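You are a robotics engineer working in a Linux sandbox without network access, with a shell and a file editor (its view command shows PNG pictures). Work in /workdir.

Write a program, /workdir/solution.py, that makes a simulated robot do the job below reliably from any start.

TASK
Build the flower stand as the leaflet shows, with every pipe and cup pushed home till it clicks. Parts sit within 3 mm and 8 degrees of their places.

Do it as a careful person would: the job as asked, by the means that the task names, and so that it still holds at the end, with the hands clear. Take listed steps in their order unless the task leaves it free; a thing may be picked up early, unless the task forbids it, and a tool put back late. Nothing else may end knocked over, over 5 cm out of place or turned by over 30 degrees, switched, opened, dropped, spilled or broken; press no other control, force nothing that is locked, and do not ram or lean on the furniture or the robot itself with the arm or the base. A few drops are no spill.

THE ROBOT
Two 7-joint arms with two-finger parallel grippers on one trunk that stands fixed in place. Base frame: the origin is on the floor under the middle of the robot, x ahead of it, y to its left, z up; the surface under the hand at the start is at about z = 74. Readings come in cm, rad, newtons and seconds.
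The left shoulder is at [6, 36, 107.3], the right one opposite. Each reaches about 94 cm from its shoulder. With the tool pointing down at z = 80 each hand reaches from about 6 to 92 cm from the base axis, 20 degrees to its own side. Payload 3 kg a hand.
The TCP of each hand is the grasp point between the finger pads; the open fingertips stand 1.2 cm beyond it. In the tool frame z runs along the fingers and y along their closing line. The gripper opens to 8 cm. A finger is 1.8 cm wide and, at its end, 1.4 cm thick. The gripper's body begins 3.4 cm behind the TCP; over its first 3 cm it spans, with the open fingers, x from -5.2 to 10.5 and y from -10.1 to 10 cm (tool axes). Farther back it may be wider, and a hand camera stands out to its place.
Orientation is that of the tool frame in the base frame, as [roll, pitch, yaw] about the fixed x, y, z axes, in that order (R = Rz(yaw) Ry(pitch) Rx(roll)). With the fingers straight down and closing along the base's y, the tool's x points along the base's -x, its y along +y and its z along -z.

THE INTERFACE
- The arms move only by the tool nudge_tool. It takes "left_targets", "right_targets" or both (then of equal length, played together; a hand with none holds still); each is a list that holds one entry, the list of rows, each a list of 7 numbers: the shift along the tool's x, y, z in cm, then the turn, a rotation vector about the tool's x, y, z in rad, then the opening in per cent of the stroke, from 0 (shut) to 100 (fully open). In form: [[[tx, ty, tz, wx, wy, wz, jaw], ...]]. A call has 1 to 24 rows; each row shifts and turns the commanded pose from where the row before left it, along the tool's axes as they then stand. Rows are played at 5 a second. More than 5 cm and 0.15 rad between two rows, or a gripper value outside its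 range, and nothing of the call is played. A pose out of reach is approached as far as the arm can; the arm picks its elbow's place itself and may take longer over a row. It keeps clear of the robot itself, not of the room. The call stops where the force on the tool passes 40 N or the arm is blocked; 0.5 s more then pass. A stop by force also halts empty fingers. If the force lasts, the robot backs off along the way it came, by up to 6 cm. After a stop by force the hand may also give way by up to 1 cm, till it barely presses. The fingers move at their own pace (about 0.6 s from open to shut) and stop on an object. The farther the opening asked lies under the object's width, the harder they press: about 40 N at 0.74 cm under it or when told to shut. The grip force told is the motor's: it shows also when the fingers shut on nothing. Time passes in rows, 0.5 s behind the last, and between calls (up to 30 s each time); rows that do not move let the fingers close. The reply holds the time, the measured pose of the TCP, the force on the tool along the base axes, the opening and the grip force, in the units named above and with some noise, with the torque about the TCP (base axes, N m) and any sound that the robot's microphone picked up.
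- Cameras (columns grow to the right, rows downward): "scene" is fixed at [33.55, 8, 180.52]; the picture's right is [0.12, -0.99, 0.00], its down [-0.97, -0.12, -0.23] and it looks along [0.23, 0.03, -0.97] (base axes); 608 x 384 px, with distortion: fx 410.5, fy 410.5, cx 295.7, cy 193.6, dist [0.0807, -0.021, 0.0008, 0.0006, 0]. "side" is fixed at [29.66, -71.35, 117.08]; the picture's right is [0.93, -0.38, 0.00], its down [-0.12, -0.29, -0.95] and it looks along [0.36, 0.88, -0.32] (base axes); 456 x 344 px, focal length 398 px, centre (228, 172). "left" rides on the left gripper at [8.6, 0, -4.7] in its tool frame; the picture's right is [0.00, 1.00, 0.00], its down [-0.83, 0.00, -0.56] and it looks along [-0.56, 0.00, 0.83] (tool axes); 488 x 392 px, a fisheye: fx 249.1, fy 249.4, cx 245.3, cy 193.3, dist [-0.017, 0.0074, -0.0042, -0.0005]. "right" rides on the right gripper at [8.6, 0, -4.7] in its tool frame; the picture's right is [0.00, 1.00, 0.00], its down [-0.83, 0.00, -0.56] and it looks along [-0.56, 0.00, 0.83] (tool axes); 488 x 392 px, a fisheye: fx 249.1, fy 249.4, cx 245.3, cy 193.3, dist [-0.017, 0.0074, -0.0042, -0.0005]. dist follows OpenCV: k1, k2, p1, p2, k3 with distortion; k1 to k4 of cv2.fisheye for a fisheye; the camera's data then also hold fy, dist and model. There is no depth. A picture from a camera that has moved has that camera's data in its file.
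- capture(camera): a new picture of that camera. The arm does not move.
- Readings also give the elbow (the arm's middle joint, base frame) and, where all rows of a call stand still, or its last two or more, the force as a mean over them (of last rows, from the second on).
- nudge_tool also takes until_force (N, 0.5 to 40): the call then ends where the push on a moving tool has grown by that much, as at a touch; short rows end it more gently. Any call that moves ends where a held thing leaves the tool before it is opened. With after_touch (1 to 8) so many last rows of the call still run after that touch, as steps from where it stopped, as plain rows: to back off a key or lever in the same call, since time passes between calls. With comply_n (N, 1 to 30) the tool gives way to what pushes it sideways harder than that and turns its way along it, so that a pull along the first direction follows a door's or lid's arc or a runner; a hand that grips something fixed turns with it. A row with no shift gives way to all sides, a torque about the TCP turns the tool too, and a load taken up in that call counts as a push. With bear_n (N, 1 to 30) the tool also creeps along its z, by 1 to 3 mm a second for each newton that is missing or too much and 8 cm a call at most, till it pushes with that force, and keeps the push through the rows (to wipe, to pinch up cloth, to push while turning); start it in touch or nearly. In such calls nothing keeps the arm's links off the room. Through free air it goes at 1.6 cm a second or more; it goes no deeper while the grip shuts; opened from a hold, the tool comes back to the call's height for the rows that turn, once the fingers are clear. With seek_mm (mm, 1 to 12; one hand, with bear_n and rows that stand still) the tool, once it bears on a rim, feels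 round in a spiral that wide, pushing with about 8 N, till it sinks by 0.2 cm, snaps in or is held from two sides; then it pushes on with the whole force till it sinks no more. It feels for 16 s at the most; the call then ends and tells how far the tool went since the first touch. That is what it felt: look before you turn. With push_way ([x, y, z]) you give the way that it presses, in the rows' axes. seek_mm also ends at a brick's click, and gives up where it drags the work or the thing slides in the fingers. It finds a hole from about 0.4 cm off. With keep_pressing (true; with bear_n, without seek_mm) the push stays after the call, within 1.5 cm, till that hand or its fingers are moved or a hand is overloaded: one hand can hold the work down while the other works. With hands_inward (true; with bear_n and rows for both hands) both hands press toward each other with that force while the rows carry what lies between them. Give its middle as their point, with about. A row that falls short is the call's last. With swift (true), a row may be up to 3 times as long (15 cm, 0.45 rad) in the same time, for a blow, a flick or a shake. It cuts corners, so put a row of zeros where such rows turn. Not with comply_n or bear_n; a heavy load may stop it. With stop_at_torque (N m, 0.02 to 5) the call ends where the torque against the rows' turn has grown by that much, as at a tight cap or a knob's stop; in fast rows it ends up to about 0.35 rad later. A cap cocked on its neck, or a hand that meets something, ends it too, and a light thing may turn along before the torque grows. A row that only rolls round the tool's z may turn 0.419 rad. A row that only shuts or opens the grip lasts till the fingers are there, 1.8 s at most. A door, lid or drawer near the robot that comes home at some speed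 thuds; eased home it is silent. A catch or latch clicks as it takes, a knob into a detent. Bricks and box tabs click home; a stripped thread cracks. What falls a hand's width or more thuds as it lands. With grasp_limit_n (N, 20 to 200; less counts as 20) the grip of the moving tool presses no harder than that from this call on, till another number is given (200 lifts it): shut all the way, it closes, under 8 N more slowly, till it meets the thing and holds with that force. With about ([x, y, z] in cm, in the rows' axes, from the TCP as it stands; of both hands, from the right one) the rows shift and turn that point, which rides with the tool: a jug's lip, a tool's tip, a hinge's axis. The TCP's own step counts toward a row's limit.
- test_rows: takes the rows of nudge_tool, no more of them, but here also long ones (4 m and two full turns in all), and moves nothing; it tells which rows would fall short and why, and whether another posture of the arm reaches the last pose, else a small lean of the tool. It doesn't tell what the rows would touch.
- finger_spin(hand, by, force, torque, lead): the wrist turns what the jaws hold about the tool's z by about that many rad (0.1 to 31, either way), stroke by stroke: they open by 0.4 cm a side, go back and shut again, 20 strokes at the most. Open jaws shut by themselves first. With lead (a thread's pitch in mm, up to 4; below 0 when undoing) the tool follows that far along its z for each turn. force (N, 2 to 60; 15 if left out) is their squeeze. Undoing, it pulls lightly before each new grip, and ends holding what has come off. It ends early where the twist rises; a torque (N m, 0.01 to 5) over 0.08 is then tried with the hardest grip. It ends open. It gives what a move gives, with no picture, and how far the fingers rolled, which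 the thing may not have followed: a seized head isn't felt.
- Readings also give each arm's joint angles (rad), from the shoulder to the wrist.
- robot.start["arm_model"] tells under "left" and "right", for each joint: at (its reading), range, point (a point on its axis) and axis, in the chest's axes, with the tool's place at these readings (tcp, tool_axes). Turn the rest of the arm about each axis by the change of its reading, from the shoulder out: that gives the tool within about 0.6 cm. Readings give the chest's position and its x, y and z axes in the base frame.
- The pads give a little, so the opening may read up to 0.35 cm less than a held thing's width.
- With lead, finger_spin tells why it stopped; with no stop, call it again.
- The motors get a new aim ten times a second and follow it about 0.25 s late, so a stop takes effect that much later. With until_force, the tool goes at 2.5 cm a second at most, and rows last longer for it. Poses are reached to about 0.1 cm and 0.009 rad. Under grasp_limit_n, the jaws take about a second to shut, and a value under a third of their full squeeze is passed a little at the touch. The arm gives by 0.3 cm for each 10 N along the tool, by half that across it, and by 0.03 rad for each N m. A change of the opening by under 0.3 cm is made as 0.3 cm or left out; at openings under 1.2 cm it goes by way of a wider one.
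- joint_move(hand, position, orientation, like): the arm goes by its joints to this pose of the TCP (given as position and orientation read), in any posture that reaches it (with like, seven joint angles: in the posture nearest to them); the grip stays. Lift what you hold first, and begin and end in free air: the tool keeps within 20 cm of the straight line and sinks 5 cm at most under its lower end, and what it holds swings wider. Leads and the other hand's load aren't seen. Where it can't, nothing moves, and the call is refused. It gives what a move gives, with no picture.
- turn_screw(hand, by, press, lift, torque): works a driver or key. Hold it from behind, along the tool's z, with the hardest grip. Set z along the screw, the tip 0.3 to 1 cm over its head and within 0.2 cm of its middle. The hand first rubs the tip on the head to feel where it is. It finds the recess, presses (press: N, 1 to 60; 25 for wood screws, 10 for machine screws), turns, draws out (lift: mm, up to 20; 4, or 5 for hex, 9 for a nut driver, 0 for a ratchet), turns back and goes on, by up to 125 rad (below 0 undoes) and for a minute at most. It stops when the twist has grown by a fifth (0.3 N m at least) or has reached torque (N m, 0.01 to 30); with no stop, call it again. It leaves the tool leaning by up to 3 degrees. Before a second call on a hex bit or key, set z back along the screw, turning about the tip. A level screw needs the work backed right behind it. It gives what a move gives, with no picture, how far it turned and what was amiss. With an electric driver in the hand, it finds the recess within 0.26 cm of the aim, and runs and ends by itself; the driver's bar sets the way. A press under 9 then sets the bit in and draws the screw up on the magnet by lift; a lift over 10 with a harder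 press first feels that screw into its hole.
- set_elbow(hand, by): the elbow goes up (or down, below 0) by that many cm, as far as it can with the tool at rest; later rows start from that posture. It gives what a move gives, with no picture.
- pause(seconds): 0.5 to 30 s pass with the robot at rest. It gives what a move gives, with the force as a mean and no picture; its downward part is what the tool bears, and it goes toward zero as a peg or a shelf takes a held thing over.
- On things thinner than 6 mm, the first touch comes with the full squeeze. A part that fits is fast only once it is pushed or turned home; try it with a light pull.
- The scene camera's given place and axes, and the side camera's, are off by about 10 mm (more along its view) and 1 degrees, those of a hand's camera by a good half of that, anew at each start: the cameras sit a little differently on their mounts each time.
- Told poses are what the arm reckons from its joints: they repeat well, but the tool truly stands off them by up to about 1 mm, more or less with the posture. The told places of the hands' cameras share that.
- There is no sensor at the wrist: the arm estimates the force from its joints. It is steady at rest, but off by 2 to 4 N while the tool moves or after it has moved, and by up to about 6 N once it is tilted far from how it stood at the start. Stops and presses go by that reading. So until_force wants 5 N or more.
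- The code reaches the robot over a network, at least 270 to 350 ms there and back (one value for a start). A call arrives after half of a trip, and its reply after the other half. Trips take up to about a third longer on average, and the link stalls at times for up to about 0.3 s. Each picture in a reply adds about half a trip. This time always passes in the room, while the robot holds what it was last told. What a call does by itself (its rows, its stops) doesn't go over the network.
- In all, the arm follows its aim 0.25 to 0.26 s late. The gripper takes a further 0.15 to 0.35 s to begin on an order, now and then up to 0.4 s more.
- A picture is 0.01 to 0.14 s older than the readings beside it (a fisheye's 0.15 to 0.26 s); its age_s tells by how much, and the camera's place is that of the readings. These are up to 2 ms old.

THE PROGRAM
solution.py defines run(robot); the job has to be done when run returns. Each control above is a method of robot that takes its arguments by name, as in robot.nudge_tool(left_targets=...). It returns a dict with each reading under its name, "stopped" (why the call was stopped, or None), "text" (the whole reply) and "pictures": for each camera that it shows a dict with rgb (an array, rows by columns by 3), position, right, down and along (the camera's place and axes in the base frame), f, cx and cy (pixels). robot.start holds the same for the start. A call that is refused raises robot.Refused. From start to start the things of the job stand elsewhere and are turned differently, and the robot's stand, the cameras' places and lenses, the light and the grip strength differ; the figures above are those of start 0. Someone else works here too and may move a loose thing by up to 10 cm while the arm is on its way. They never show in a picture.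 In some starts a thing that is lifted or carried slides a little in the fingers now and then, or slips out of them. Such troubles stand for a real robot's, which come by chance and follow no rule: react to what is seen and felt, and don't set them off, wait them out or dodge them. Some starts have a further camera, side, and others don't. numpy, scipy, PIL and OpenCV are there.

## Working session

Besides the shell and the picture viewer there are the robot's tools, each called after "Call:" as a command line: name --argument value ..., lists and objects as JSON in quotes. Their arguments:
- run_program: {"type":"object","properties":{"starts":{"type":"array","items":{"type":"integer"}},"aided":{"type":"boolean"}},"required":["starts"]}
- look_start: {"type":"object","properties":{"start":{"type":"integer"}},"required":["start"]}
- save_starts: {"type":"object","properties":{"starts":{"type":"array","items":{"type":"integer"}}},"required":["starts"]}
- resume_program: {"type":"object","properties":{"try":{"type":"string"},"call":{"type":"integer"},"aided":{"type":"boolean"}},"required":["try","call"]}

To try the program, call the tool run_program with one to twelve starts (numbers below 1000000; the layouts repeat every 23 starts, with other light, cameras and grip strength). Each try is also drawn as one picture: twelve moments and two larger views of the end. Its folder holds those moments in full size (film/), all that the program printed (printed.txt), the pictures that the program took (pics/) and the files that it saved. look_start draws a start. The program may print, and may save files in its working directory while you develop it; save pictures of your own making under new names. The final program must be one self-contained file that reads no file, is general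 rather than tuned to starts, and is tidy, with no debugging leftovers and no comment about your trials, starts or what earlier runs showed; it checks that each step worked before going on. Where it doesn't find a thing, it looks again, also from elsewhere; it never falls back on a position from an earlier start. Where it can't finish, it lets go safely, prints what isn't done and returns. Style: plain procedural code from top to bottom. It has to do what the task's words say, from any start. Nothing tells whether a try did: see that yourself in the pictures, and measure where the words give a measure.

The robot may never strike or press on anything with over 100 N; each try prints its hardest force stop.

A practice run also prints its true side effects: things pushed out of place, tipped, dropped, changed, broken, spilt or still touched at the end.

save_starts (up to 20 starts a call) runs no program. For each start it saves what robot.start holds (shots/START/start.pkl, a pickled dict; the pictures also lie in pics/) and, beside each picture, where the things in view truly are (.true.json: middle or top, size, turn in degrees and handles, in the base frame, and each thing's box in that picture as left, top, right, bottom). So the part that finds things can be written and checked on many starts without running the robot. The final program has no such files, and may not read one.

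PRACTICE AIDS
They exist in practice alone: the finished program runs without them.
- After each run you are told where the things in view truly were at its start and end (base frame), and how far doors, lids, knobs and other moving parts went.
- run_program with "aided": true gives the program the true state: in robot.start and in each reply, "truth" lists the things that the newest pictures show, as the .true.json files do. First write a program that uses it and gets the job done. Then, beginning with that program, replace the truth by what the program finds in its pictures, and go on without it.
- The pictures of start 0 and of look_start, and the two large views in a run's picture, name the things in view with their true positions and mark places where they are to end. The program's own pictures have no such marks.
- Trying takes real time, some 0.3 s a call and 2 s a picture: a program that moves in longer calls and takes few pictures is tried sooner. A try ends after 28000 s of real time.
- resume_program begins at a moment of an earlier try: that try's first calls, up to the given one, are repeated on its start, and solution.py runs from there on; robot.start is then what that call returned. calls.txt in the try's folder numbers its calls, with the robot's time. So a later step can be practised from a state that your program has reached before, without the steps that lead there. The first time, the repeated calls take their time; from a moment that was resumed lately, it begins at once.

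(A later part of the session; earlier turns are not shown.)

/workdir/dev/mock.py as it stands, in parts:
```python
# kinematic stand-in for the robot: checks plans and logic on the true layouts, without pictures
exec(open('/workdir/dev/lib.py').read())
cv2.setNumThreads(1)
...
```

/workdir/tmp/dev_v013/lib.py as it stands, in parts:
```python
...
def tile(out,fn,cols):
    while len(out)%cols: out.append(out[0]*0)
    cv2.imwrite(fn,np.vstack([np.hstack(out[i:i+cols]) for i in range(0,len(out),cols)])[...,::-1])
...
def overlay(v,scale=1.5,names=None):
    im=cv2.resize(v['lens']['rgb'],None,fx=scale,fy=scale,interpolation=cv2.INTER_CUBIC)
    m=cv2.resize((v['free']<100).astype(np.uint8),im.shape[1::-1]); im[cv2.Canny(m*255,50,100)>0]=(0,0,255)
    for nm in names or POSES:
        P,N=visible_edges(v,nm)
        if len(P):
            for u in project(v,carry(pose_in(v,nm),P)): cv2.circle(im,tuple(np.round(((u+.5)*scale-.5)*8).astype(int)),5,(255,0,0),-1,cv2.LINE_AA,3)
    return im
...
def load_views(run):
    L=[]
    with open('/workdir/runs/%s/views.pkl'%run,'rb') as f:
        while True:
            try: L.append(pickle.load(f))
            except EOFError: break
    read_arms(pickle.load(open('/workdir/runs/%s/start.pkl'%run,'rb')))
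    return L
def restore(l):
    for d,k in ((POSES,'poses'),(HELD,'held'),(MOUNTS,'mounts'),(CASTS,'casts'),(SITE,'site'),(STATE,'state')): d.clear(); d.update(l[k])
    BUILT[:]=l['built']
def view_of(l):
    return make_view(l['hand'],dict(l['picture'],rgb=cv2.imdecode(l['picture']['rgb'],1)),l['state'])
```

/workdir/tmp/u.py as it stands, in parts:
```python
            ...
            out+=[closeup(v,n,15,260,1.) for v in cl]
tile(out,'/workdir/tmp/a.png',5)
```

```bash
cd /workdir; rm -rf tmp/dev_v014; cp -r dev tmp/dev_v014; pgrep -a python | head
```

```text
(no output)
```

Call:
run_program --starts '[164,170,179,182,183,172,163,178]' --aided true

```text
start 164: the program ran to its end; ended at 832 s after 391 calls; force stops 0; side effects: none; picture: runs/014_start164/film.png
truly, at the start (base frame, cm): five-way pipe hub middle [61.7, 4.0, 77.7], turned 102.0 degrees; iron ring weight middle [77.8, 18.2, 75.9], turned -89.0 degrees; stand leg middle [59.0, 36.6, 76.6], turned 0.0 degrees; stand leg middle [65.2, 36.6, 76.6], turned 0.0 degrees; stand leg middle [71.4, 36.6, 76.6], turned 0.0 degrees; stand leg middle [77.6, 36.6, 76.6], turned 0.0 degrees; grey upright pipe middle [52.4, -25.5, 75.7], turned 131.0 degrees; pipe fork middle [90.4, -22.4, 75.6], turned -117.0 degrees; long thick riser middle [61.0, -36.8, 75.2], turned -156.0 degrees; short thin riser middle [74.8, -30.3, 75.0], turned -80.0 degrees; wide flower cup middle [54.3, -15.4, 77.5], turned 125.0 degrees; narrow flower cup middle [72.9, 0.9, 76.4], turned 50.0 degrees; pipe work board middle [71.0, 10.0, 74.4], turned -90.0 degrees; notched wooden rest middle [68.3, 33.2, 75.6], turned -90.0 degrees; drilled wooden block middle [71.0, -17.0, 75.7], turned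 -90.0 degrees
truly, at the end (base frame, cm): five-way pipe hub middle [71.0, 10.3, 77.7], turned 0.0 degrees; iron ring weight middle [71.0, 10.3, 79.1], turned 31.0 degrees; stand leg middle [78.7, 10.3, 76.6], turned -89.0 degrees; stand leg middle [71.0, 2.6, 76.6], turned -179.0 degrees; stand leg middle [63.2, 10.2, 76.6], turned 90.0 degrees; stand leg middle [70.9, 18.0, 76.6], turned 0.0 degrees; grey upright pipe middle [71.0, 10.3, 83.4], turned 174.0 degrees; pipe fork middle [71.1, 10.3, 90.3], turned -178.0 degrees; long thick riser middle [76.5, 10.5, 97.4], turned 176.0 degrees; short thin riser middle [65.5, 10.1, 95.8], turned -125.0 degrees; wide flower cup middle [76.5, 10.5, 103.1], turned 162.0 degrees; narrow flower cup middle [65.5, 10.1, 99.9], turned 121.0 degrees; notched wooden rest middle [68.3, 33.2, 75.6], turned -90.0 degrees
832 The flower stand is built.
real 1889 cpu 149

start 170: the program ran to its end; ended at 1199 s after 593 calls; force stops 0; side effects: none; picture: runs/014_start170/film.png
truly, at the start (base frame, cm): five-way pipe hub middle [43.8, -6.1, 77.7], turned -71.0 degrees; iron ring weight middle [60.3, 15.5, 75.9], turned -40.0 degrees; stand leg middle [44.0, 31.6, 76.6], turned 0.0 degrees; stand leg middle [50.2, 31.6, 76.6], turned 0.0 degrees; stand leg middle [56.4, 31.6, 76.6], turned 0.0 degrees; stand leg middle [62.6, 31.6, 76.6], turned 0.0 degrees; grey upright pipe middle [40.9, -36.1, 75.6], turned 21.0 degrees; pipe fork middle [66.0, -20.9, 78.9], turned -90.0 degrees; long thick riser middle [61.4, -35.6, 75.2], turned -95.0 degrees; short thin riser middle [51.3, -10.4, 75.9], turned 68.0 degrees; wide flower cup middle [60.6, -37.8, 76.6], turned -150.0 degrees; narrow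 flower cup middle [57.2, -9.7, 76.4], turned 81.0 degrees; drilled wooden block middle [56.0, -22.0, 75.7], turned -90.0 degrees; pipe work board middle [56.0, 5.0, 74.4], turned -90.0 degrees; notched wooden rest middle [53.3, 28.2, 75.6], turned -90.0 degrees; red lead middle [66.7, -49.5, 74.3]
truly, at the end (base frame, cm): five-way pipe hub middle [54.3, 8.4, 77.7], turned -120.0 degrees; iron ring weight middle [54.3, 8.4, 79.1], turned -82.0 degrees; stand leg middle [61.0, 4.5, 76.6], turned -120.0 degrees; stand leg middle [50.5, 1.7, 76.6], turned 150.0 degrees; stand leg middle [47.7, 12.3, 76.6], turned 60.0 degrees; stand leg middle [58.2, 15.1, 76.6], turned -30.0 degrees; grey upright pipe middle [54.3, 8.4, 83.4], turned -50.0 degrees; pipe fork middle [54.2, 8.5, 90.3], turned -30.0 degrees; long thick riser middle [49.5, 11.1, 97.4], turned 107.0 degrees; short thin riser middle [59.1, 5.7, 95.8], turned 4.0 degrees; wide flower cup middle [49.5, 11.1, 103.1], turned 34.0 degrees; narrow flower cup middle [59.1, 5.7, 99.9], turned -60.0 degrees; red lead middle [66.7, -49.5, 74.3]; white lead middle [66.7, -64.5, 74.3]; notched wooden rest middle [53.4, 28.2, 75.6], turned -90.0 degrees
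108 Setback: the right arm stopped in row 8 (right hand): the held thing left the tool; the commanded pose is now the measured one.
590 Setback: the right arm stopped in row 4 (right hand): the held thing left the tool; the commanded pose is now the measured one.
676 Setback: the long riser is not where it was.
886 Pushing the short riser into the open.
1199 The flower stand is built.
real 2529 cpu 236

start 179: the program ran to its end; ended at 866 s after 407 calls; force stops 0; side effects: none; picture: runs/014_start179/film.png
truly, at the start (base frame, cm): five-way pipe hub middle [67.0, 17.3, 77.7], turned -89.0 degrees; iron ring weight middle [86.8, 7.2, 75.9], turned 17.0 degrees; stand leg middle [64.0, 36.6, 76.6], turned 0.0 degrees; stand leg middle [70.2, 36.6, 76.6], turned 0.0 degrees; stand leg middle [76.4, 36.6, 76.6], turned 0.0 degrees; stand leg middle [82.6, 36.6, 76.6], turned 0.0 degrees; grey upright pipe middle [58.1, -20.6, 75.8], turned 129.0 degrees; pipe fork middle [87.7, -3.7, 76.3], turned -34.0 degrees; long thick riser middle [59.7, -7.3, 76.0], turned -94.0 degrees; short thin riser middle [59.2, -14.0, 75.9], turned -130.0 degrees; wide flower cup middle [63.6, -33.3, 76.6], turned -59.0 degrees; narrow flower cup middle [67.3, -0.5, 76.4], turned 164.0 degrees; notched wooden rest middle [73.3, 33.2, 75.6], turned -90.0 degrees; drilled wooden block middle [76.0, -17.0, 75.7], turned -90.0 degrees; pipe work board middle [76.0, 10.0, 74.4], turned -90.0 degrees
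truly, at the end (base frame, cm): five-way pipe hub middle [72.2, 11.1, 77.7], turned 179.0 degrees; iron ring weight middle [72.3, 11.1, 79.1], turned -173.0 degrees; stand leg middle [80.0, 11.0, 76.6], turned -91.0 degrees; stand leg middle [72.1, 3.4, 76.6], turned 179.0 degrees; stand leg middle [64.5, 11.2, 76.6], turned 89.0 degrees; stand leg middle [72.4, 18.8, 76.6], turned -1.0 degrees; grey upright pipe middle [72.2, 11.1, 83.4], turned 155.0 degrees; pipe fork middle [72.2, 11.0, 90.3], turned 90.0 degrees; long thick riser middle [72.2, 5.6, 97.4], turned -160.0 degrees; short thin riser middle [72.3, 16.6, 95.8], turned -132.0 degrees; wide flower cup middle [72.2, 5.6, 103.1], turned -111.0 degrees; narrow flower cup middle [72.3, 16.6, 99.9], turned 57.0 degrees
866 The flower stand is built.
real 1925 cpu 145

start 182: the program ran to its end; ended at 1347 s after 654 calls; force stops 0; side effects: none; picture: runs/014_start182/film.png
truly, at the start (base frame, cm): five-way pipe hub middle [51.6, 23.3, 77.3], turned 114.0 degrees; iron ring weight middle [85.4, 43.0, 75.9], turned 152.0 degrees; stand leg middle [59.0, 36.6, 76.6], turned 0.0 degrees; stand leg middle [65.2, 36.6, 76.6], turned 0.0 degrees; stand leg middle [71.4, 36.6, 76.6], turned 0.0 degrees; stand leg middle [77.6, 36.6, 76.6], turned 0.0 degrees; grey upright pipe middle [56.1, -13.3, 76.1], turned -14.0 degrees; pipe fork middle [81.5, -2.5, 76.3], turned 163.0 degrees; long thick riser middle [71.7, 11.3, 76.1], turned -1.0 degrees; short thin riser middle [55.9, -23.8, 75.9], turned 128.0 degrees; wide flower cup middle [59.8, 5.6, 77.5], turned 86.0 degrees; narrow flower cup middle [67.2, 6.8, 76.4], turned 57.0 degrees; drilled wooden block middle [71.0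, -17.0, 75.7], turned -90.0 degrees; pipe work board middle [71.0, 10.0, 74.4], turned -90.0 degrees
truly, at the end (base frame, cm): five-way pipe hub middle [71.2, 10.1, 77.7], turned -90.0 degrees; iron ring weight middle [71.2, 10.1, 79.1], turned -162.0 degrees; stand leg middle [78.9, 10.1, 76.6], turned -90.0 degrees; stand leg middle [71.2, 2.4, 76.6], turned -180.0 degrees; stand leg middle [63.5, 10.0, 76.6], turned 90.0 degrees; stand leg middle [71.1, 17.8, 76.6], turned 0.0 degrees; grey upright pipe middle [71.2, 10.1, 83.4], turned -96.0 degrees; pipe fork middle [71.3, 10.1, 90.3], turned -180.0 degrees; long thick riser middle [76.7, 10.1, 97.4], turned 65.0 degrees; short thin riser middle [65.7, 10.1, 95.8], turned -100.0 degrees; wide flower cup middle [76.7, 10.1, 103.1], turned 101.0 degrees; narrow flower cup middle [67.2, 58.3, 76.6], turned -170.0 degrees
153 Setback: the left arm stopped in row 4 (left hand): the held thing left the tool; the commanded pose is now the measured one.
906 Setback: the fingers missed the wide cup.
1054 Setback: the fingers missed the narrow cup.
1148 Setback: the fingers missed the narrow cup.
1242 Setback: the fingers missed the narrow cup.
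1337 Setback: the fingers missed the narrow cup.
1347 Not done: narrow cup.
real 2808 cpu 448

start 183: the program ran to its end; ended at 1151 s after 539 calls; force stops 0; side effects: none; picture: runs/014_start183/film.png
truly, at the start (base frame, cm): five-way pipe hub middle [60.9, 3.0, 77.7], turned -172.0 degrees; iron ring weight middle [72.2, 5.2, 75.9], turned -8.0 degrees; stand leg middle [49.0, 21.6, 76.6], turned 0.0 degrees; stand leg middle [55.2, 21.6, 76.6], turned 0.0 degrees; stand leg middle [61.4, 21.6, 76.6], turned 0.0 degrees; stand leg middle [67.6, 21.6, 76.6], turned 0.0 degrees; grey upright pipe middle [46.0, -36.5, 76.1], turned -171.0 degrees; pipe fork middle [71.1, -15.3, 76.3], turned -21.0 degrees; long thick riser middle [58.9, -48.0, 75.2], turned -128.0 degrees; short thin riser middle [53.2, -49.2, 75.0], turned -82.0 degrees; wide flower cup middle [57.0, -16.4, 77.5], turned -33.0 degrees; narrow flower cup middle [45.7, -18.9, 76.4], turned 35.0 degrees; drilled wooden block middle [61.0, -32.0, 75.7], turned -90.0 degrees; notched wooden rest middle [58.3, 18.2, 75.6], turned -90.0 degrees; pipe work board middle [61.0, -5.0, 74.4], turned -90.0 degrees; red lead middle [71.7, -59.5, 74.3]
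truly, at the end (base frame, cm): five-way pipe hub middle [57.0, -0.5, 77.7], turned 60.0 degrees; iron ring weight middle [57.0, -0.5, 79.1], turned 113.0 degrees; stand leg middle [63.7, -4.3, 76.6], turned -119.0 degrees; stand leg middle [53.2, -7.2, 76.6], turned 150.0 degrees; stand leg middle [50.3, 3.3, 76.6], turned 60.0 degrees; stand leg middle [60.9, 6.2, 76.6], turned -29.0 degrees; grey upright pipe middle [57.0, -0.5, 83.4], turned -3.0 degrees; pipe fork middle [57.1, -0.4, 90.3], turned -120.0 degrees; long thick riser middle [59.8, 4.2, 97.4], turned 88.0 degrees; short thin riser middle [54.3, -5.2, 95.8], turned -49.0 degrees; wide flower cup middle [59.8, 4.2, 103.1], turned -44.0 degrees; narrow flower cup middle [54.3, -5.2, 99.9], turned 125.0 degrees; drilled wooden block middle [61.0, -32.0, 75.7], turned -90.0 degrees; red lead middle [71.7, -59.5, 74.3]
266 Setback: the leg 1 met something on its way in.
832 Setback: the right arm stopped in row 6 (right hand): the held thing left the tool; the commanded pose is now the measured one.
1151 The flower stand is built.
real 2479 cpu 264

start 172: the program ran to its end; ended at 1081 s after 522 calls; force stops 0; side effects: none; picture: runs/014_start172/film.png
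truly, at the start (base frame, cm): five-way pipe hub middle [78.9, 10.0, 77.7], turned 94.0 degrees; iron ring weight middle [94.4, 30.4, 75.7], turned -176.0 degrees; stand leg middle [64.0, 31.6, 76.6], turned 0.0 degrees; stand leg middle [70.2, 31.6, 76.6], turned 0.0 degrees; stand leg middle [76.4, 31.6, 76.6], turned 0.0 degrees; stand leg middle [82.6, 31.6, 76.6], turned 0.0 degrees; grey upright pipe middle [76.8, -1.7, 76.1], turned 79.0 degrees; pipe fork middle [84.9, -5.4, 76.3], turned 5.0 degrees; long thick riser middle [74.5, 2.9, 76.1], turned 103.0 degrees; short thin riser middle [62.7, 0.8, 75.9], turned -75.0 degrees; wide flower cup middle [69.5, -39.9, 76.6], turned -74.0 degrees; narrow flower cup middle [80.3, -35.9, 75.5], turned -111.0 degrees; drilled wooden block middle [76.0, -22.0, 75.7], turned -90.0 degrees; notched wooden rest middle [73.3, 28.2, 75.6], turned -90.0 degrees; pipe work board middle [76.0, 5.0, 74.4], turned -90.0 degrees
truly, at the end (base frame, cm): five-way pipe hub middle [72.3, 8.1, 77.7], turned -1.0 degrees; iron ring weight middle [72.4, 8.1, 79.1], turned -117.0 degrees; stand leg middle [80.0, 8.0, 76.6], turned -91.0 degrees; stand leg middle [72.2, 0.4, 76.6], turned 179.0 degrees; stand leg middle [64.6, 8.3, 76.6], turned 89.0 degrees; stand leg middle [72.5, 15.8, 76.6], turned -1.0 degrees; grey upright pipe middle [72.3, 8.1, 83.4], turned -2.0 degrees; pipe fork middle [72.3, 8.0, 90.3], turned 89.0 degrees; long thick riser middle [72.3, 2.6, 97.4], turned -145.0 degrees; short thin riser middle [72.4, 13.6, 95.8], turned -136.0 degrees; wide flower cup middle [72.3, 2.6, 103.1], turned -87.0 degrees; narrow flower cup middle [72.4, 13.6, 99.9], turned 98.0 degrees
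645 Setback: the upright is not where it was.
1081 The flower stand is built.
real 2270 cpu 160

start 163: the program ran to its end; ended at 966 s after 461 calls; force stops 0; side effects: none; picture: runs/014_start163/film.png
truly, at the start (base frame, cm): five-way pipe hub middle [62.0, 4.6, 77.7], turned 8.0 degrees; iron ring weight middle [92.6, 36.7, 75.9], turned 1.0 degrees; stand leg middle [64.0, 31.6, 76.6], turned 0.0 degrees; stand leg middle [70.2, 31.6, 76.6], turned 0.0 degrees; stand leg middle [76.4, 31.6, 76.6], turned 0.0 degrees; stand leg middle [82.6, 31.6, 76.6], turned 0.0 degrees; grey upright pipe middle [65.6, 16.5, 76.1], turned 26.0 degrees; pipe fork middle [83.7, 2.4, 76.3], turned -94.0 degrees; long thick riser middle [63.5, -7.8, 76.1], turned 7.0 degrees; short thin riser middle [60.3, -27.0, 75.9], turned -155.0 degrees; wide flower cup middle [76.0, -17.0, 77.5], turned -90.0 degrees; narrow flower cup middle [74.3, -8.7, 76.4], turned 66.0 degrees; drilled wooden block middle [76.0, -22.0, 75.7], turned -90.0 degrees; notched wooden rest middle [73.3, 28.2, 75.6], turned -90.0 degrees; pipe work board middle [76.0, 5.0, 74.4], turned -90.0 degrees
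truly, at the end (base frame, cm): five-way pipe hub middle [75.9, 7.9, 77.7], turned -103.0 degrees; iron ring weight middle [75.9, 7.9, 79.1], turned 7.0 degrees; stand leg middle [83.4, 6.2, 76.6], turned -103.0 degrees; stand leg middle [74.1, 0.4, 76.6], turned 167.0 degrees; stand leg middle [68.4, 9.7, 76.6], turned 77.0 degrees; stand leg middle [77.6, 15.5, 76.6], turned -13.0 degrees; grey upright pipe middle [75.9, 7.9, 83.4], turned 90.0 degrees; pipe fork middle [76.0, 7.9, 90.3], turned 167.0 degrees; long thick riser middle [81.2, 6.7, 97.4], turned 83.0 degrees; short thin riser middle [70.5, 9.1, 95.8], turned -138.0 degrees; wide flower cup middle [81.3, 6.7, 103.1], turned -42.0 degrees; narrow flower cup middle [70.5, 9.1, 99.9], turned 67.0 degrees
108 Setback: the right arm stopped in row 5 (right hand): the held thing left the tool; the commanded pose is now the measured one.
966 The flower stand is built.
real 2190 cpu 156

start 178: the program ran to its end; ended at 970 s after 471 calls; force stops 0; side effects: none; picture: runs/014_start178/film.png
truly, at the start (base frame, cm): five-way pipe hub middle [71.9, -2.3, 77.7], turned 8.0 degrees; iron ring weight middle [83.1, 1.0, 75.9], turned 136.0 degrees; stand leg middle [59.0, 26.6, 76.6], turned 0.0 degrees; stand leg middle [65.2, 26.6, 76.6], turned 0.0 degrees; stand leg middle [71.4, 26.6, 76.6], turned 0.0 degrees; stand leg middle [77.6, 26.6, 76.6], turned 0.0 degrees; grey upright pipe middle [64.6, -14.3, 76.1], turned 56.0 degrees; pipe fork middle [85.4, -12.3, 76.3], turned 91.0 degrees; long thick riser middle [54.6, -41.4, 75.2], turned -161.0 degrees; short thin riser middle [57.9, -0.3, 75.9], turned 119.0 degrees; wide flower cup middle [56.9, -44.1, 76.6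], turned -179.0 degrees; narrow flower cup middle [67.2, -8.8, 76.4], turned -7.0 degrees; drilled wooden block middle [71.0, -27.0, 75.7], turned -90.0 degrees; notched wooden rest middle [68.3, 23.2, 75.6], turned -90.0 degrees; pipe work board middle [71.0, 0.0, 74.4], turned -90.0 degrees
truly, at the end (base frame, cm): five-way pipe hub middle [71.3, 1.1, 77.7], turned -89.0 degrees; iron ring weight middle [71.3, 1.1, 79.1], turned 115.0 degrees; stand leg middle [79.0, 1.3, 76.6], turned -89.0 degrees; stand leg middle [71.4, -6.6, 76.6], turned -179.0 degrees; stand leg middle [63.6, 1.0, 76.6], turned 91.0 degrees; stand leg middle [71.1, 8.9, 76.6], turned 1.0 degrees; grey upright pipe middle [71.3, 1.1, 83.4], turned 124.0 degrees; pipe fork middle [71.3, 1.0, 90.3], turned 92.0 degrees; long thick riser middle [71.4, -4.4, 97.4], turned 100.0 degrees; short thin riser middle [71.1, 6.6, 95.8], turned 149.0 degrees; wide flower cup middle [71.4, -4.4, 103.1], turned -59.0 degrees; narrow flower cup middle [71.1, 6.6, 99.9], turned 66.0 degrees
819 Setback: the wide cup is not where it was.
970 The flower stand is built.
real 2081 cpu 169
```

```bash
cd /workdir; grep -v neighbour runs/014_start182/notes.txt | awk '$1>=60 && $1<=260 || $1>=880 && $1<=1160' | cut -c1-230
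```

```text
  96 v14 confirm wide cup 0.81 [-0.09  0.06 -0.  ]
 100 v15 confirm wide cup 0.68 [ 0.03 -0.01  0.01]
 100 v15 pick correction wide cup [-0.01  0.02  0.04]
 109 v16 hold wide cup 0.55 [0.14 0.06 0.06] [ 0.86 -0.47  0.01]
 120 v16 Putting the narrow cup aside.
 120 v16 pick narrow cup left 2.91 [68.42  6.08 77.85] 18.29 [66.44 55.76 77.02] 18.0
 135 v17 confirm narrow cup 0.83 [ 0.15 -0.15  0.03]
 140 v18 confirm narrow cup 0.78 [-0.06  0.05  0.04]
 140 v18 pick correction narrow cup [ 0.14 -0.08 -0.06]
 151 v19 hold narrow cup 0.82 [-0.3  -0.   -0.01] [0.02 2.78 0.62]
 151 v19   TEXT nudge_tool stopped in row 4 (left hand): the held thing left the tool; the commanded pose is now the measured one
 153 v19 Setback: the left arm stopped in row 4 (left hand): the held thing left the tool; the commanded pose is now the measured one.
 205 v31 again block 0.74 hub 0.57 leg 1 0.64 leg 2 0.63 leg 3 0.60 leg 4 0.56 wide cup 0.69 narrow cup 0.06 ring 0.79 upright 0.54 fork 0.56 long riser 0.61 short riser 0.65
 205 v31 found narrow cup 0.79 [67.17 58.44 76.69] 178.71
 205 v31 Putting the fork aside.
 205 v31 pick fork right 3.54 [76.9   1.79 76.78] 14.2 [ 70.8  -17.35  78.4 ] 14.04
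 224 v32 confirm fork 0.56 [-0.06  0.08 -0.04]
 230 v33 confirm fork 0.58 [ 0.02 -0.01 -0.06]
 230 v33 pick correction fork [0.13 0.05 0.01]
 239 v34 hold fork 0.6 [-0.05 -1.3  -0.66] [ 1.07 12.38  0.77]
 251 v34 Putting the long riser aside.
 251 v34 pick long riser left 4.4 [70.4  14.85 76.9 ] 3.12 [58.01 61.28 76.1 ] 3.01
 880 v87 pick wide cup left 0.37 [ 65.03 -10.93  81.21] 12.92 [ 76.58  10.2  105.36] 14.94
 897 v88 confirm wide cup 0.57 [ 0.09 -0.2   0.12]
 902 v89 confirm wide cup 0.57 [-0.02  0.03  0.01]
 902 v89 pick correction wide cup [-0.03 -0.01 -0.04]
 906 v89 Setback: the fingers missed the wide cup.
 961 v101 again block 0.76 hub 0.50 wide cup 0.71 narrow cup 0.73
 961 v101 pick wide cup left 0.43 [ 65.06 -11.12  81.24] 12.79 [ 76.58  10.19 105.32] 14.98
 969 v102 confirm wide cup 0.72 [0.13 0.01 0.06]
 969 v102 pick wide cup left 0.4 [ 65.04 -11.19  81.29] 17.18 [ 76.59  10.17 105.32] 14.89
 975 v103 confirm wide cup 0.72 [ 0.02 -0.01  0.01]
 980 v104 confirm wide cup 0.63 [-0.05  0.    0.07]
 980 v104 pick correction wide cup [-0.06 -0.04 -0.19]
 991 v105 hold wide cup 0.55 [0.01 0.11 0.05] [ 0.85  1.13 -0.27]
 991 v105 seat wide cup 0.58 [  0.44 125.  ] [ 76.69  10.07 100.52] [ 0.02 -0.12  0.04]
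 995 v106 hold wide cup 0.7 [ 0.04 -0.03  0.  ] [-0.13 -0.04  0.04]
 995 v106 seat wide cup 0.59 [  0.45 239.  ] [ 76.75  10.08 100.49] [ 0.05  0.01 -0.04]
 997 v106 aim wide cup [0.03 0.06 2.29] 0.38
1002 v106 probe wide cup [-0.05 -0.04  0.24] [2.  1.  0.2] [ 1.   0.2 -2.7]
1002 v106   TEXT nudge_tool heard: snap
1006 v106 push wide cup 3.4 1
1010 v106 Putting the narrow cup aside.
1010 v106 pick narrow cup left 7.33 [67.16 58.91 78.6 ] 43.4 [ 63.46 -10.07  78.94] 45.0
1046 v107 confirm narrow cup 0.83 [ 0.1   0.13 -0.11]
1050 v108 confirm narrow cup 0.8 [-0.01 -0.02  0.04]
1050 v108 pick correction narrow cup [-0.14  0.03  0.02]
1054 v108 Setback: the fingers missed the narrow cup.
1105 v120 again block 0.76 hub 0.50 narrow cup 0.72
1105 v120 found hub 0.5 [71.18 10.06 77.9 ] 0.52
1105 v120 Putting the narrow cup aside.
1105 v120 pick narrow cup left 7.65 [67.01 58.94 78.56] 43.62 [54.57 26.97 77.41] 46.92
1140 v121 confirm narrow cup 0.83 [ 0.06  0.12 -0.07]
1145 v122 confirm narrow cup 0.81 [ 0.01 -0.04  0.01]
1145 v122 pick correction narrow cup [-0.02  0.05  0.1 ]
1148 v122 Setback: the fingers missed the narrow cup.
```

View /workdir/runs/014_start182/film.png

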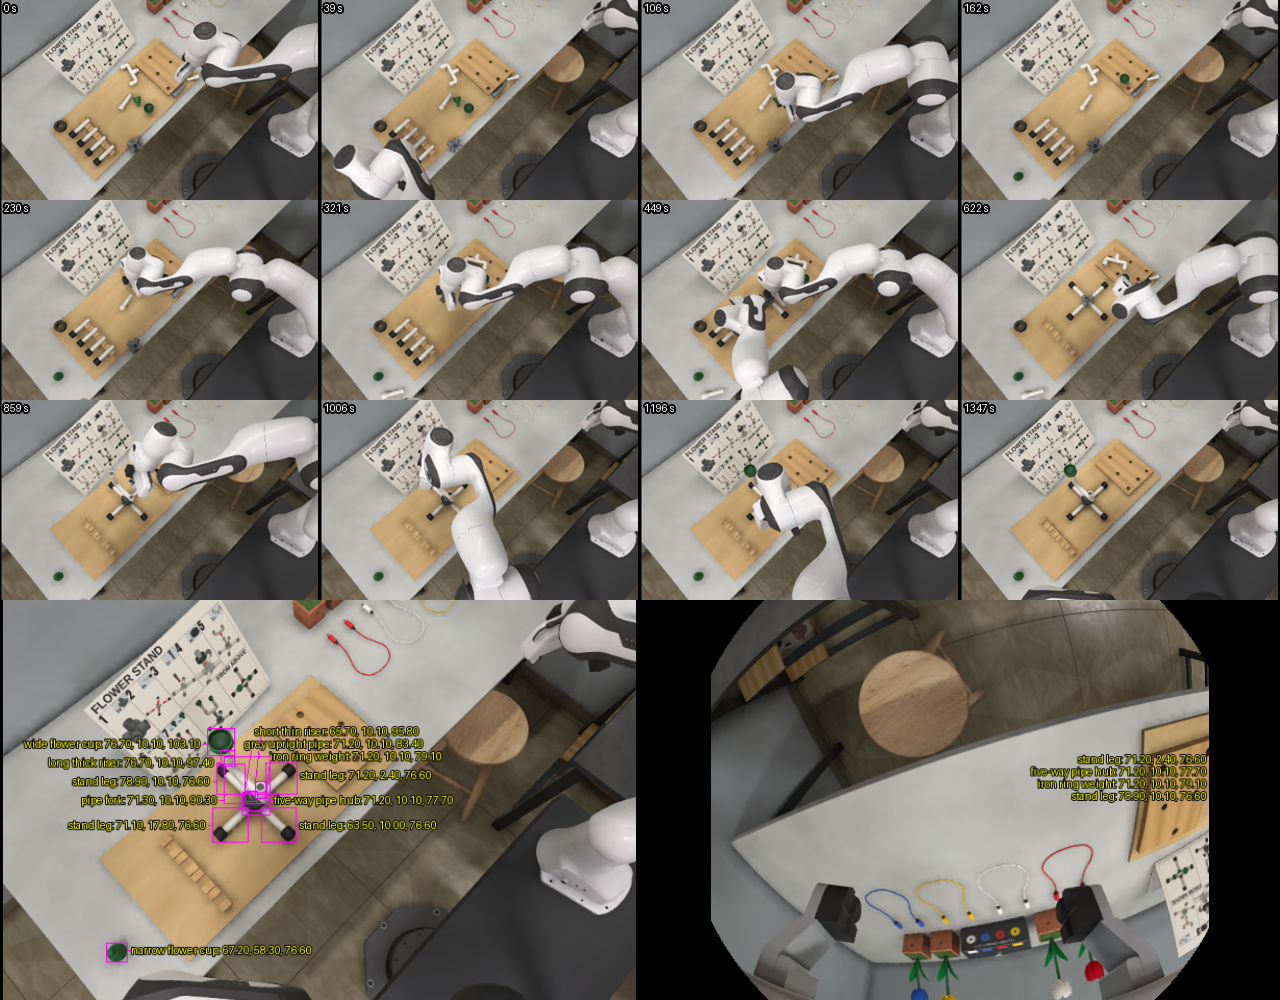

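```bash
cd /workdir; awk '$1>=900 && $1<=910 || $1>=1049 && $1<=1058 || $1>=1144 && $1<=1150 || $1>=978 && $1<=986' runs/014_start182/moves.txt | cut -c1-120; for s in 170 183 172 163 178; do echo == $s; grep -v neighbour runs/014_start$s/notes.txt | grep -B6 -A4 Setback | cut -c1-210; done
```

```text
902.3 l rows 15 uf 12  p [65.21, -11.02, 81.29] F [0.4, -0.1, -0.5] w 6.58 q [ 0.46  1.04  0.25  1.14  0.04  1.02 -1.79]
906.0 l rows 2 uf None  p [65.25, -11.04, 81.35] F [0.1, -0.1, 1.3] w 4.67 q [ 0.46  1.04  0.25  1.14  0.05  1.03 -1.79]
907.6 l rows 2 uf None  p [65.25, -11.03, 81.26] F [1.0, 0.5, -1.4] w 5.67 q [ 0.46  1.04  0.25  1.14  0.05  1.03 -1.8 ]
909.7 l rows 6 uf None  p [65.17, -11.02, 88.3] F [0.9, 0.0, -0.2] w 5.67 q [ 0.44  0.93  0.27  1.16  0.05  1.12 -1.77]
979.8 l rows 16 uf 12  p [65.06, -11.15, 81.17] F [0.8, 0.2, -0.4] w 6.57 q [ 0.77  0.91 -0.08  1.42 -0.31  0.66  1.22]
982.6 l rows 2 uf None  p [65.1, -11.18, 81.37] F [-0.1, 0.4, -0.2] w 6.57 q [ 0.77  0.9  -0.08  1.42 -0.31  0.67  1.21]
984.8 l rows 2 uf None  p [65.08, -11.2, 81.4] F [0.0, 0.5, -0.4] w 4.72 q [ 0.77  0.9  -0.08  1.42 -0.31  0.67  1.21]
1050.4 l rows 16 uf 12  p [67.24, 59.14, 78.44] F [1.6, -1.4, -1.1] w 3.04 q [-0.77  1.07  0.35  1.25  0.33  1.37 -2.35]
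1052.3 l rows 2 uf None  p [67.26, 59.0, 78.55] F [1.7, -1.4, -1.2] w 3.04 q [-0.77  1.07  0.35  1.25  0.33  1.37 -2.35]
1053.8 l rows 2 uf None  p [67.26, 58.99, 78.54] F [1.7, -1.4, -1.2] w 2.17 q [-0.77  1.07  0.35  1.25  0.33  1.37 -2.35
1055.4 l rows 2 uf None  p [67.26, 58.99, 78.54] F [2.0, -1.3, -1.1] w 3.17 q [-0.77  1.07  0.35  1.25  0.33  1.37 -2.35
1057.5 l rows 6 uf None  p [67.29, 59.05, 85.54] F [0.6, -2.4, -1.8] w 3.17 q [-0.8   0.94  0.38  1.3   0.34  1.44 -2.31
1144.9 l rows 16 uf 12  p [67.04, 59.1, 78.55] F [3.2, -1.6, -1.6] w 2.98 q [-1.01  1.04  0.61  1.5   0.22  1.07 -2.13]
1146.8 l rows 2 uf None  p [67.12, 59.04, 78.46] F [2.9, -1.8, -1.6] w 2.98 q [-1.01  1.04  0.61  1.5   0.22  1.07 -2.13
1148.4 l rows 2 uf None  p [67.14, 59.03, 78.48] F [2.4, -1.6, -1.3] w 2.13 q [-1.01  1.04  0.61  1.49  0.22  1.08 -2.13
1149.9 l rows 2 uf None  p [67.14, 59.03, 78.48] F [2.5, -1.5, -1.5] w 3.14 q [-1.01  1.04  0.61  1.49  0.22  1.08 -2.13
== 170
  52 v13 Putting the ring aside.
  52 v13 pick ring right 3.0 [60.3  15.52 76.71] 1.65 [68.14 -7.01 76.59] 0.0
  94 v14 confirm ring 0.73 [-0.02  0.14 -0.1 ]
 100 v15 confirm ring 0.63 [ 0.01 -0.01  0.08]
 100 v15 pick correction ring [ 0.05  0.05 -0.03]
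 105 v15   TEXT nudge_tool stopped in row 8 (right hand): the held thing left the tool; the commanded pose is now the measured one
 108 v15 Setback: the right arm stopped in row 8 (right hand): the held thing left the tool; the commanded pose is now the measured one.
 154 v27 again block 0.80 hub 0.53 leg 1 0.63 leg 2 0.61 leg 3 0.58 leg 4 0.52 wide cup 0.60 narrow cup 0.62 ring 0.03 upright 0.58 fork 0.53 long riser 0.40 short riser 0.67
 154 v27 found ring 0.79 [67.69 -4.57 75.87] 2.79
 154 v27 found long riser 0.41 [ 61.37 -35.62  75.21] 86.79
 154 v27 pick hub left 0.34 [43.82 -6.05 79.97] 0.42 [54.13  8.97 79.87] 0.0
--
 559 v62 probe ring [0.06 0.04 0.1 ] [ 0.8  3.6 -2.1] [-0.3  2.7 -2.6]
 564 v62 pick fork right 0.37 [ 66.04 -15.47  82.08] 1.05 [49.12 11.05 93.6 ] 0.14
 578 v63 confirm fork 0.65 [-0.06  0.2  -0.07]
 584 v64 confirm fork 0.61 [ 0.01 -0.03  0.01]
 584 v64 pick correction fork [ 0.03  0.04 -0.1 ]
 589 v64   TEXT nudge_tool stopped in row 4 (right hand): the held thing left the tool; the commanded pose is now the measured one
 590 v64 Setback: the right arm stopped in row 4 (right hand): the held thing left the tool; the commanded pose is now the measured one.
 639 v76 again block 0.75 hub 0.60 wide cup 0.58 narrow cup 0.61 fork 0.05 long riser 0.35 short riser 0.67
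 639 v76 found fork 0.56 [ 66.04 -20.8   78.85] 0.8
 639 v76 found long riser 0.4 [ 61.43 -35.61  75.13] 87.83
 639 v76 pick fork right 0.39 [ 66.36 -15.42  82.11] 0.8 [49.2  11.03 93.52] 0.13
 676 v77 confirm fork 0.65 [-0.04  0.02 -0.06]
 676 v77 Setback: the long riser is not where it was.
 722 v89 again block 0.79 hub 0.60 wide cup 0.57 narrow cup 0.63 fork 0.57 long riser 0.32 short riser 0.69
 722 v89 found long riser 0.43 [ 61.38 -35.61  75.19] 86.82
 722 v89 pick fork right 0.4 [ 66.36 -15.4   82.09] 0.95 [49.2  11.05 93.49] 0.08
 744 v90 confirm fork 0.59 [-0.03  0.03 -0.05]
== 183
 243 v25 pick leg 1 left 1.09 [48.98 22.95 77.09] 30.59 [61.57  7.81 77.39] 31.38
 247 v26 confirm leg 1 0.74 [ 0.03  0.04 -0.06]
 253 v27 confirm leg 1 0.76 [-0.02 -0.02  0.05]
 253 v27 pick correction leg 1 [-0.01  0.09 -0.  ]
 262 v28 hold leg 1 0.97 [-0.06 -0.07 -0.02] [ 0.13 -0.45 -0.23]
 262 v28 seat leg 1 0.54 [  0.54 188.  ] [57.83  1.55 76.91] [-0.15  0.09 -0.05]
 266 v28 Setback: the leg 1 met something on its way in.
 335 v40 again block 0.72 hub 0.55 leg 1 0.59 leg 2 0.59 leg 3 0.52 leg 4 0.52 wide cup 0.60 narrow cup 0.61 ring 0.75 upright 0.49 fork 0.53 long riser 0.49 short riser 0.49
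 335 v40 found upright 0.5 [ 45.93 -36.62  76.04] 85.9
 335 v40 found long riser 0.5 [ 58.88 -48.11  75.15] 86.38
 335 v40 found short riser 0.5 [ 53.22 -49.26  75.05] 83.55
--
 804 v80 probe ring [0.04 0.1  0.13] [ 1.1 -0.4 -0.5] [0.7 1.5 1.1]
 810 v80 pick fork right 2.15 [ 64.99 -16.41  77.14] 46.14 [60.53  3.82 93.41] 45.02
 821 v81 confirm fork 0.68 [ 0.01  0.05 -0.16]
 826 v82 confirm fork 0.65 [ 0.02 -0.02  0.06]
 826 v82 pick correction fork [ 0.07  0.   -0.06]
 831 v82   TEXT nudge_tool stopped in row 6 (right hand): the held thing left the tool; the commanded pose is now the measured one
 832 v82 Setback: the right arm stopped in row 6 (right hand): the held thing left the tool; the commanded pose is now the measured one.
 881 v94 again block 0.67 hub 0.57 wide cup 0.58 narrow cup 0.62 fork 0.05 long riser 0.42 short riser 0.51
 881 v94 found fork 0.56 [ 70.5  -15.56  76.39] 89.72
 881 v94 found long riser 0.45 [ 58.89 -48.13  75.1 ] 86.45
 881 v94 pick fork right 1.82 [ 64.28 -16.16  77.27] 44.72 [60.53  3.84 93.3 ] 44.97
== 172
 612 v61 probe upright [0.33 0.04 1.03] [-0.4  1.1  3.9] [2.1 0.4 0.6]
 615 v61 push upright 3.38 0
 619 v61 push upright 5.76 0
 623 v61 push upright 6.86 0
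 628 v61 pick upright left 0.29 [72.13  7.85 87.29] 1.04 [72.13  7.85 87.29] 1.04
 645 v62 confirm upright 0.14 [0.07 0.08 0.01]
 645 v62 Setback: the upright is not where it was.
 696 v74 again block 0.80 hub 0.43 wide cup 0.72 narrow cup 0.62 ring 0.80 upright 0.12 fork 0.64 long riser 0.54 short riser 0.64
 696 v74 found hub 0.45 [72.24  8.1  77.74] 0.9
 696 v74 found upright 0.4 [68.59  5.47 77.98] 112.9
 696 v74 pick upright left 2.12 [67.18  1.95 77.37] 52.9 [72.62  8.9  87.14] 60.15
== 163
  54 v13 Putting the narrow cup aside.
  54 v13 pick narrow cup right 2.5 [75.74 -9.36 77.82] 2.7 [ 68.46 -19.07  79.44] 3.03
  96 v14 confirm narrow cup 0.78 [ 0.04  0.01 -0.01]
 101 v15 confirm narrow cup 0.76 [-0.    0.01  0.03]
 101 v15 pick correction narrow cup [ 0.    0.01 -0.08]
 106 v15   TEXT nudge_tool stopped in row 5 (right hand): the held thing left the tool; the commanded pose is now the measured one
 108 v15 Setback: the right arm stopped in row 5 (right hand): the held thing left the tool; the commanded pose is now the measured one.
 155 v27 again block 0.77 hub 0.56 leg 1 0.60 leg 2 0.67 leg 3 0.65 leg 4 0.54 wide cup 0.60 narrow cup 0.03 ring 0.83 upright 0.67 fork 0.59 long riser 0.67 short riser 0.58
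 155 v27 found narrow cup 0.69 [ 69.17 -18.39  77.96] 72.18
 155 v27 Putting the fork aside.
 155 v27 pick fork right 4.94 [80.31 -3.   76.8 ] 15.98 [ 72.24 -39.73  76.  ] 16.03
== 178
 797 v77 aim short riser [ 0.14 -0.09  2.29] 0.29
 801 v77 probe short riser [ 0.23 -0.06  0.19] [1.  2.4 1.8] [1.6 1.8 2.8]
 801 v77   TEXT nudge_tool heard: snap
 806 v77 push short riser 1.9 1
 810 v77 pick wide cup right 0.43 [ 56.9  -44.17  78.83] 2.77 [ 71.32  -4.38 105.38] 0.31
 819 v78 confirm wide cup 0.17 [-0.17  0.26  0.07]
 819 v78 Setback: the wide cup is not where it was.
 864 v90 again block 0.79 hub 0.47 wide cup 0.05 narrow cup 0.69
 864 v90 found hub 0.47 [71.31  1.22 77.85] 0.62
 864 v90 found wide cup 0.73 [ 56.65 -47.94  75.82] 67.0
 864 v90 pick wide cup right 0.57 [ 56.47 -49.88  76.85] 37.0 [ 71.23  -4.34 105.3 ] 29.9
```

```bash
cd /workdir; export OMP_NUM_THREADS=1; grep -v neighbour runs/014_start172/notes.txt | awk '$1>=560 && $1<=650 || $1>=696 && $1<=770' | cut -c1-200; awk '$1>=604 && $1<=630' runs/014_start172/moves.txt | cut -c1-130; awk '$1>=255 && $1<=285' runs/014_start183/moves.txt | cut -c1-130; cat > tmp/v.py <<'E'
exec(open('/workdir/dev/lib.py').read())
out=[]
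for a in sys.argv[1:]:
    run,ns=a.split(':'); L=load_views(run)
    for n in ns.split(','):
        n=int(n); restore(L[n]); v=view_of(L[n]); im=overlay(v,1.3); cv2.putText(im,'%s v%d'%(run[-3:],n),(10,25),0,.8,(255,255,0),2); out.append(im)
tile(out,'/workdir/tmp/a.png',min(3,len(out)) if len(out)!=4 else 2)
E
python3 tmp/v.py 014_start172:60,61,62 014_start183:28
```

```text
 568 v55 hold upright 0.84 [-0.   -0.03  0.02] [ 0.02 -2.71  0.07]
 568 v55 seat upright 0.71 [ 0.74 85.  ] [72.04  8.03 78.7 ] [-0.08 -0.06 -0.12]
 572 v56 hold upright 0.87 [ 0.27  0.01 -0.02] [-0.02  0.4  -0.05]
 572 v56 seat upright 0.64 [  0.62 255.  ] [72.04  8.02 78.73] [-0.   -0.01  0.03]
 574 v56 aim upright [0.   0.01 2.25] 0.06
 577 v56 probe upright [ 0.02 -0.04  1.81] [-0.3  2.4  4.4] [-0.5  2.   4.2]
 578 v57 hold upright 0.81 [0.07 0.01 0.03] [-0.34 -3.81  0.51]
 578 v57 seat upright 0.63 [  0.6 257. ] [72.04  7.98 78.74] [-0.   -0.03  0.02]
 581 v57 aim upright [0.16 0.07 2.39] 0.05
 584 v57 probe upright [0.19 0.01 1.8 ] [0.1 1.1 3. ] [-0.6  1.   2.4]
 585 v58 hold upright 0.91 [-0.03 -0.   -0.01] [ 0.36  2.42 -0.51]
 585 v58 seat upright 0.63 [  0.59 259.  ] [72.05  7.98 78.75] [ 0.01 -0.    0.01]
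 588 v58 aim upright [-0.07  0.03  2.31] 0.14
 590 v58 probe upright [-0.16  0.01  1.8 ] [1.5 2.2 3.9] [-0.2  1.1  0.9]
 592 v59 hold upright 0.89 [ 0.09 -0.   -0.01] [-0.15 -0.26  0.23]
 592 v59 seat upright 0.63 [  0.59 259.  ] [72.03  8.   78.75] [-0.02  0.01 -0.  ]
 594 v59 aim upright [-0.01  0.17  2.28] 0.07
 597 v59 probe upright [0.04 0.13 1.79] [0.5 0.1 4.2] [ 1.  -0.3  2.5]
 598 v60 hold upright 0.91 [-0.03  0.01  0.01] [ 0.05 -0.28 -0.09]
 598 v60 seat upright 0.62 [  0.57 260.  ] [72.04  8.   78.74] [ 0.01 -0.   -0.01]
 601 v60 aim upright [ 0.05 -0.19  2.31] 0.55
 603 v60 probe upright [ 0.11 -0.22  1.83] [0.7 0.  4.1] [ 1.1 -0.5  3.8]
 605 v61 hold upright 0.82 [-1.76  0.01 -0.58] [-0.    9.37  0.23]
 605 v61 seat upright 0.63 [  0.58 261.  ] [72.04  7.98 78.75] [ 0.   -0.02  0.01]
 608 v61 aim upright [ 0.31 -0.    2.31] 0.25
 612 v61 probe upright [0.33 0.04 1.03] [-0.4  1.1  3.9] [2.1 0.4 0.6]
 615 v61 push upright 3.38 0
 619 v61 push upright 5.76 0
 623 v61 push upright 6.86 0
 628 v61 pick upright left 0.29 [72.13  7.85 87.29] 1.04 [72.13  7.85 87.29] 1.04
 645 v62 confirm upright 0.14 [0.07 0.08 0.01]
 645 v62 Setback: the upright is not where it was.
 696 v74 again block 0.80 hub 0.43 wide cup 0.72 narrow cup 0.62 ring 0.80 upright 0.12 fork 0.64 long riser 0.54 short riser 0.64
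 696 v74 found hub 0.45 [72.24  8.1  77.74] 0.9
 696 v74 found upright 0.4 [68.59  5.47 77.98] 112.9
 696 v74 pick upright left 2.12 [67.18  1.95 77.37] 52.9 [72.62  8.9  87.14] 60.15
 716 v75 confirm upright 0.69 [ 0.01  0.04 -0.19]
 721 v76 confirm upright 0.7 [ 0.01 -0.    0.04]
 721 v76 pick correction upright [ 0.06 -0.03 -0.09]
 734 v77 hold upright 0.77 [-0.25 -0.04  0.05] [-0.12  1.79  0.21]
 734 v77 seat upright 0.56 [0. 8.] [72.41  8.47 78.94] [0.28 0.35 0.17]
 737 v78 hold upright 0.78 [ 0.09  0.01 -0.02] [-0.02 -0.8   0.04]
 737 v78 seat upright 0.53 [  0.32 118.  ] [72.37  8.42 78.87] [-0.04 -0.04 -0.07]
 740 v78 aim upright [ 0.02 -0.04  2.27] 0.05
 743 v78 probe upright [0.03 0.04 1.62] [ 0.6 -0.8 -1.2] [ 0.4 -0.4 -3.6]
 744 v79 hold upright 0.83 [ 0.03 -0.01 -0.01] [ 0.03 -0.26 -0.06]
 744 v79 seat upright 0.53 [  0.28 117.  ] [72.34  8.39 78.83] [-0.03 -0.04 -0.04]
 746 v79 aim upright [ 0.19 -0.02  2.35] 0.29
 749 v79 probe upright [ 0.25 -0.04  1.68] [ 0.3 -1.5 -0.7] [ 1.5 -0.7 -1.6]
 751 v80 hold upright 0.83 [ 0.01 -0.   -0.  ] [ 0.02 -0.12 -0.03]
 751 v80 seat upright 0.55 [  0.39 120.  ] [72.33  8.36 78.82] [-0.02 -0.02 -0.01]
 753 v80 aim upright [-0.14  0.03  2.39] 0.33
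 756 v80 probe upright [-0.11 -0.05  1.67] [ 0.6 -0.6 -2.1] [-0.2 -0.4 -1.6]
 758 v81 hold upright 0.81 [-0.03 -0.01  0.01] [ 0.03  0.25 -0.05]
 758 v81 seat upright 0.54 [  0.39 119.  ] [72.33  8.34 78.82] [ 0.   -0.02 -0.  ]
 760 v81 aim upright [0.02 0.15 2.29] 0.19
 763 v81 probe upright [-0.01  0.16  1.67] [ 0.9 -1.6 -1.4] [-0.2 -0.9 -2.1]
 765 v82 hold upright 0.84 [ 0.01 -0.   -0.  ] [ 0.02 -0.09 -0.04]
 765 v82 seat upright 0.56 [  0.42 118.  ] [72.29  8.31 78.76] [-0.04 -0.03 -0.06]
 767 v82 aim upright [-0.   -0.15  2.39] 0.23
605.0 r rows 4 uf None  p [71.96, 7.09, 86.74] F [1.6, 0.9, 0.2] w 1.89 q [-0.23  1.21  0.98  1.63  0.08  0.06 -1.28]
607.7 r rows 5 uf 10  p [72.37, 8.05, 86.81] F [2.1, 0.4, 0.6] w 1.89 q [-0.31  1.43  1.16  1.61  0.01  0.01 -1.43]
610.7 r rows 11 uf 7  p [72.45, 8.15, 85.73] F [-1.0, 0.6, 2.6] w 1.89 q [-0.3   1.45  1.16  1.59  0.    0.01 -1.44]
612.3 r rows 6 uf 7 STOP p [72.38, 8.11, 85.53] F [-0.4, 1.1, 3.9] w 1.89 q [-0.3   1.46  1.16  1.59 -0.    0.01 -1.44]
615.4 r rows 23 uf 18.736879271725243 STOP p [72.41, 8.11, 85.53] F [0.1, 0.4, 4.0] w 1.89 q [-0.3   1.46  1.16  1.59 -0.01  0.01 
619.0 r rows 23 uf 24.621325468171786 STOP p [72.45, 8.09, 85.54] F [-0.5, 0.9, 6.4] w 1.89 q [-0.3   1.46  1.16  1.59 -0.01  0.01
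623.1 r rows 23 uf 28.235362108781104 STOP p [72.5, 8.09, 85.53] F [-0.6, 1.2, 7.5] w 1.89 q [-0.3   1.46  1.15  1.59 -0.01  0.01 
624.3 r rows 2 uf None  p [72.43, 8.11, 85.71] F [-0.7, 1.5, 1.7] w 1.89 q [-0.3   1.45  1.15  1.59 -0.01  0.01 -1.43]
626.0 r rows 2 uf None  p [72.43, 8.11, 85.73] F [-0.8, 1.5, 1.9] w 3.38 q [-0.3   1.45  1.15  1.59 -0.01  0.01 -1.43]
628.0 r rows 6 uf None  p [72.38, 8.14, 92.74] F [1.4, -0.1, 1.0] w 3.38 q [-0.33  1.29  1.17  1.66  0.02  0.03 -1.33]
255.2 l rows 2 uf None  p [49.04, 22.93, 77.12] F [-0.7, 0.3, 2.2] w 3.42 q [0.15 0.4  0.1  2.45 1.24 0.46 0.64]
256.7 l rows 2 uf None  p [49.04, 22.93, 77.11] F [-0.9, -0.1, 1.3] w 1.88 q [0.15 0.4  0.1  2.45 1.24 0.46 0.64]
258.7 l rows 6 uf None  p [49.0, 22.92, 84.12] F [-0.9, 0.2, 1.4] w 1.88 q [0.17 0.19 0.06 2.53 1.04 0.54 0.86]
262.2 l rows 8 uf None  p [62.98, 10.22, 81.46] F [-1.6, 1.1, 2.4] w 1.88 q [0.24 0.67 0.08 1.8  0.63 0.89 0.9 ]
266.1 l rows 11 uf 10 STOP p [62.93, 10.28, 77.17] F [-1.8, 0.0, 2.7] w 1.88 q [0.23 0.77 0.09 1.76 0.65 0.87 0.86]
267.5 l rows 3 uf None  p [62.93, 10.28, 77.17] F [-1.8, 0.0, 2.5] w 1.88 q [0.23 0.77 0.09 1.76 0.65 0.87 0.86]
268.9 l rows 3 uf None  p [62.93, 10.26, 80.24] F [-1.2, 0.0, 0.7] w 1.88 q [0.23 0.7  0.09 1.78 0.64 0.9  0.88]
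272.6 l rows 9 uf None  p [48.96, 23.0, 84.07] F [-1.9, 0.4, 2.2] w 1.88 q [0.16 0.19 0.07 2.53 1.04 0.54 0.86]
278.2 l rows 24 uf 6  p [49.07, 22.82, 78.18] F [-1.7, 0.6, 1.2] w 1.88 q [0.14 0.37 0.11 2.46 1.21 0.46 0.67]
280.1 l rows 17 uf 6 STOP p [49.04, 22.79, 77.38] F [-1.7, 0.2, 0.5] w 1.88 q [0.14 0.4  0.12 2.45 1.23 0.45 0.65]
281.5 l rows 2 uf None  p [49.05, 22.79, 77.37] F [-1.6, 0.2, 0.8] w 2.88 q [0.14 0.4  0.12 2.45 1.23 0.45 0.65]
283.5 l rows 6 uf None  p [49.06, 22.81, 84.39] F [-0.5, 0.4, 0.1] w 2.88 q [0.16 0.18 0.07 2.53 1.04 0.54 0.87]
285.0 r rows 3 uf None  p [55.61, -2.48, 77.43] F [-0.9, 1.5, -0.6] w 2.64 q [ 0.36  0.63  0.21  2.12 -0.09  0.24 -0.45]
```

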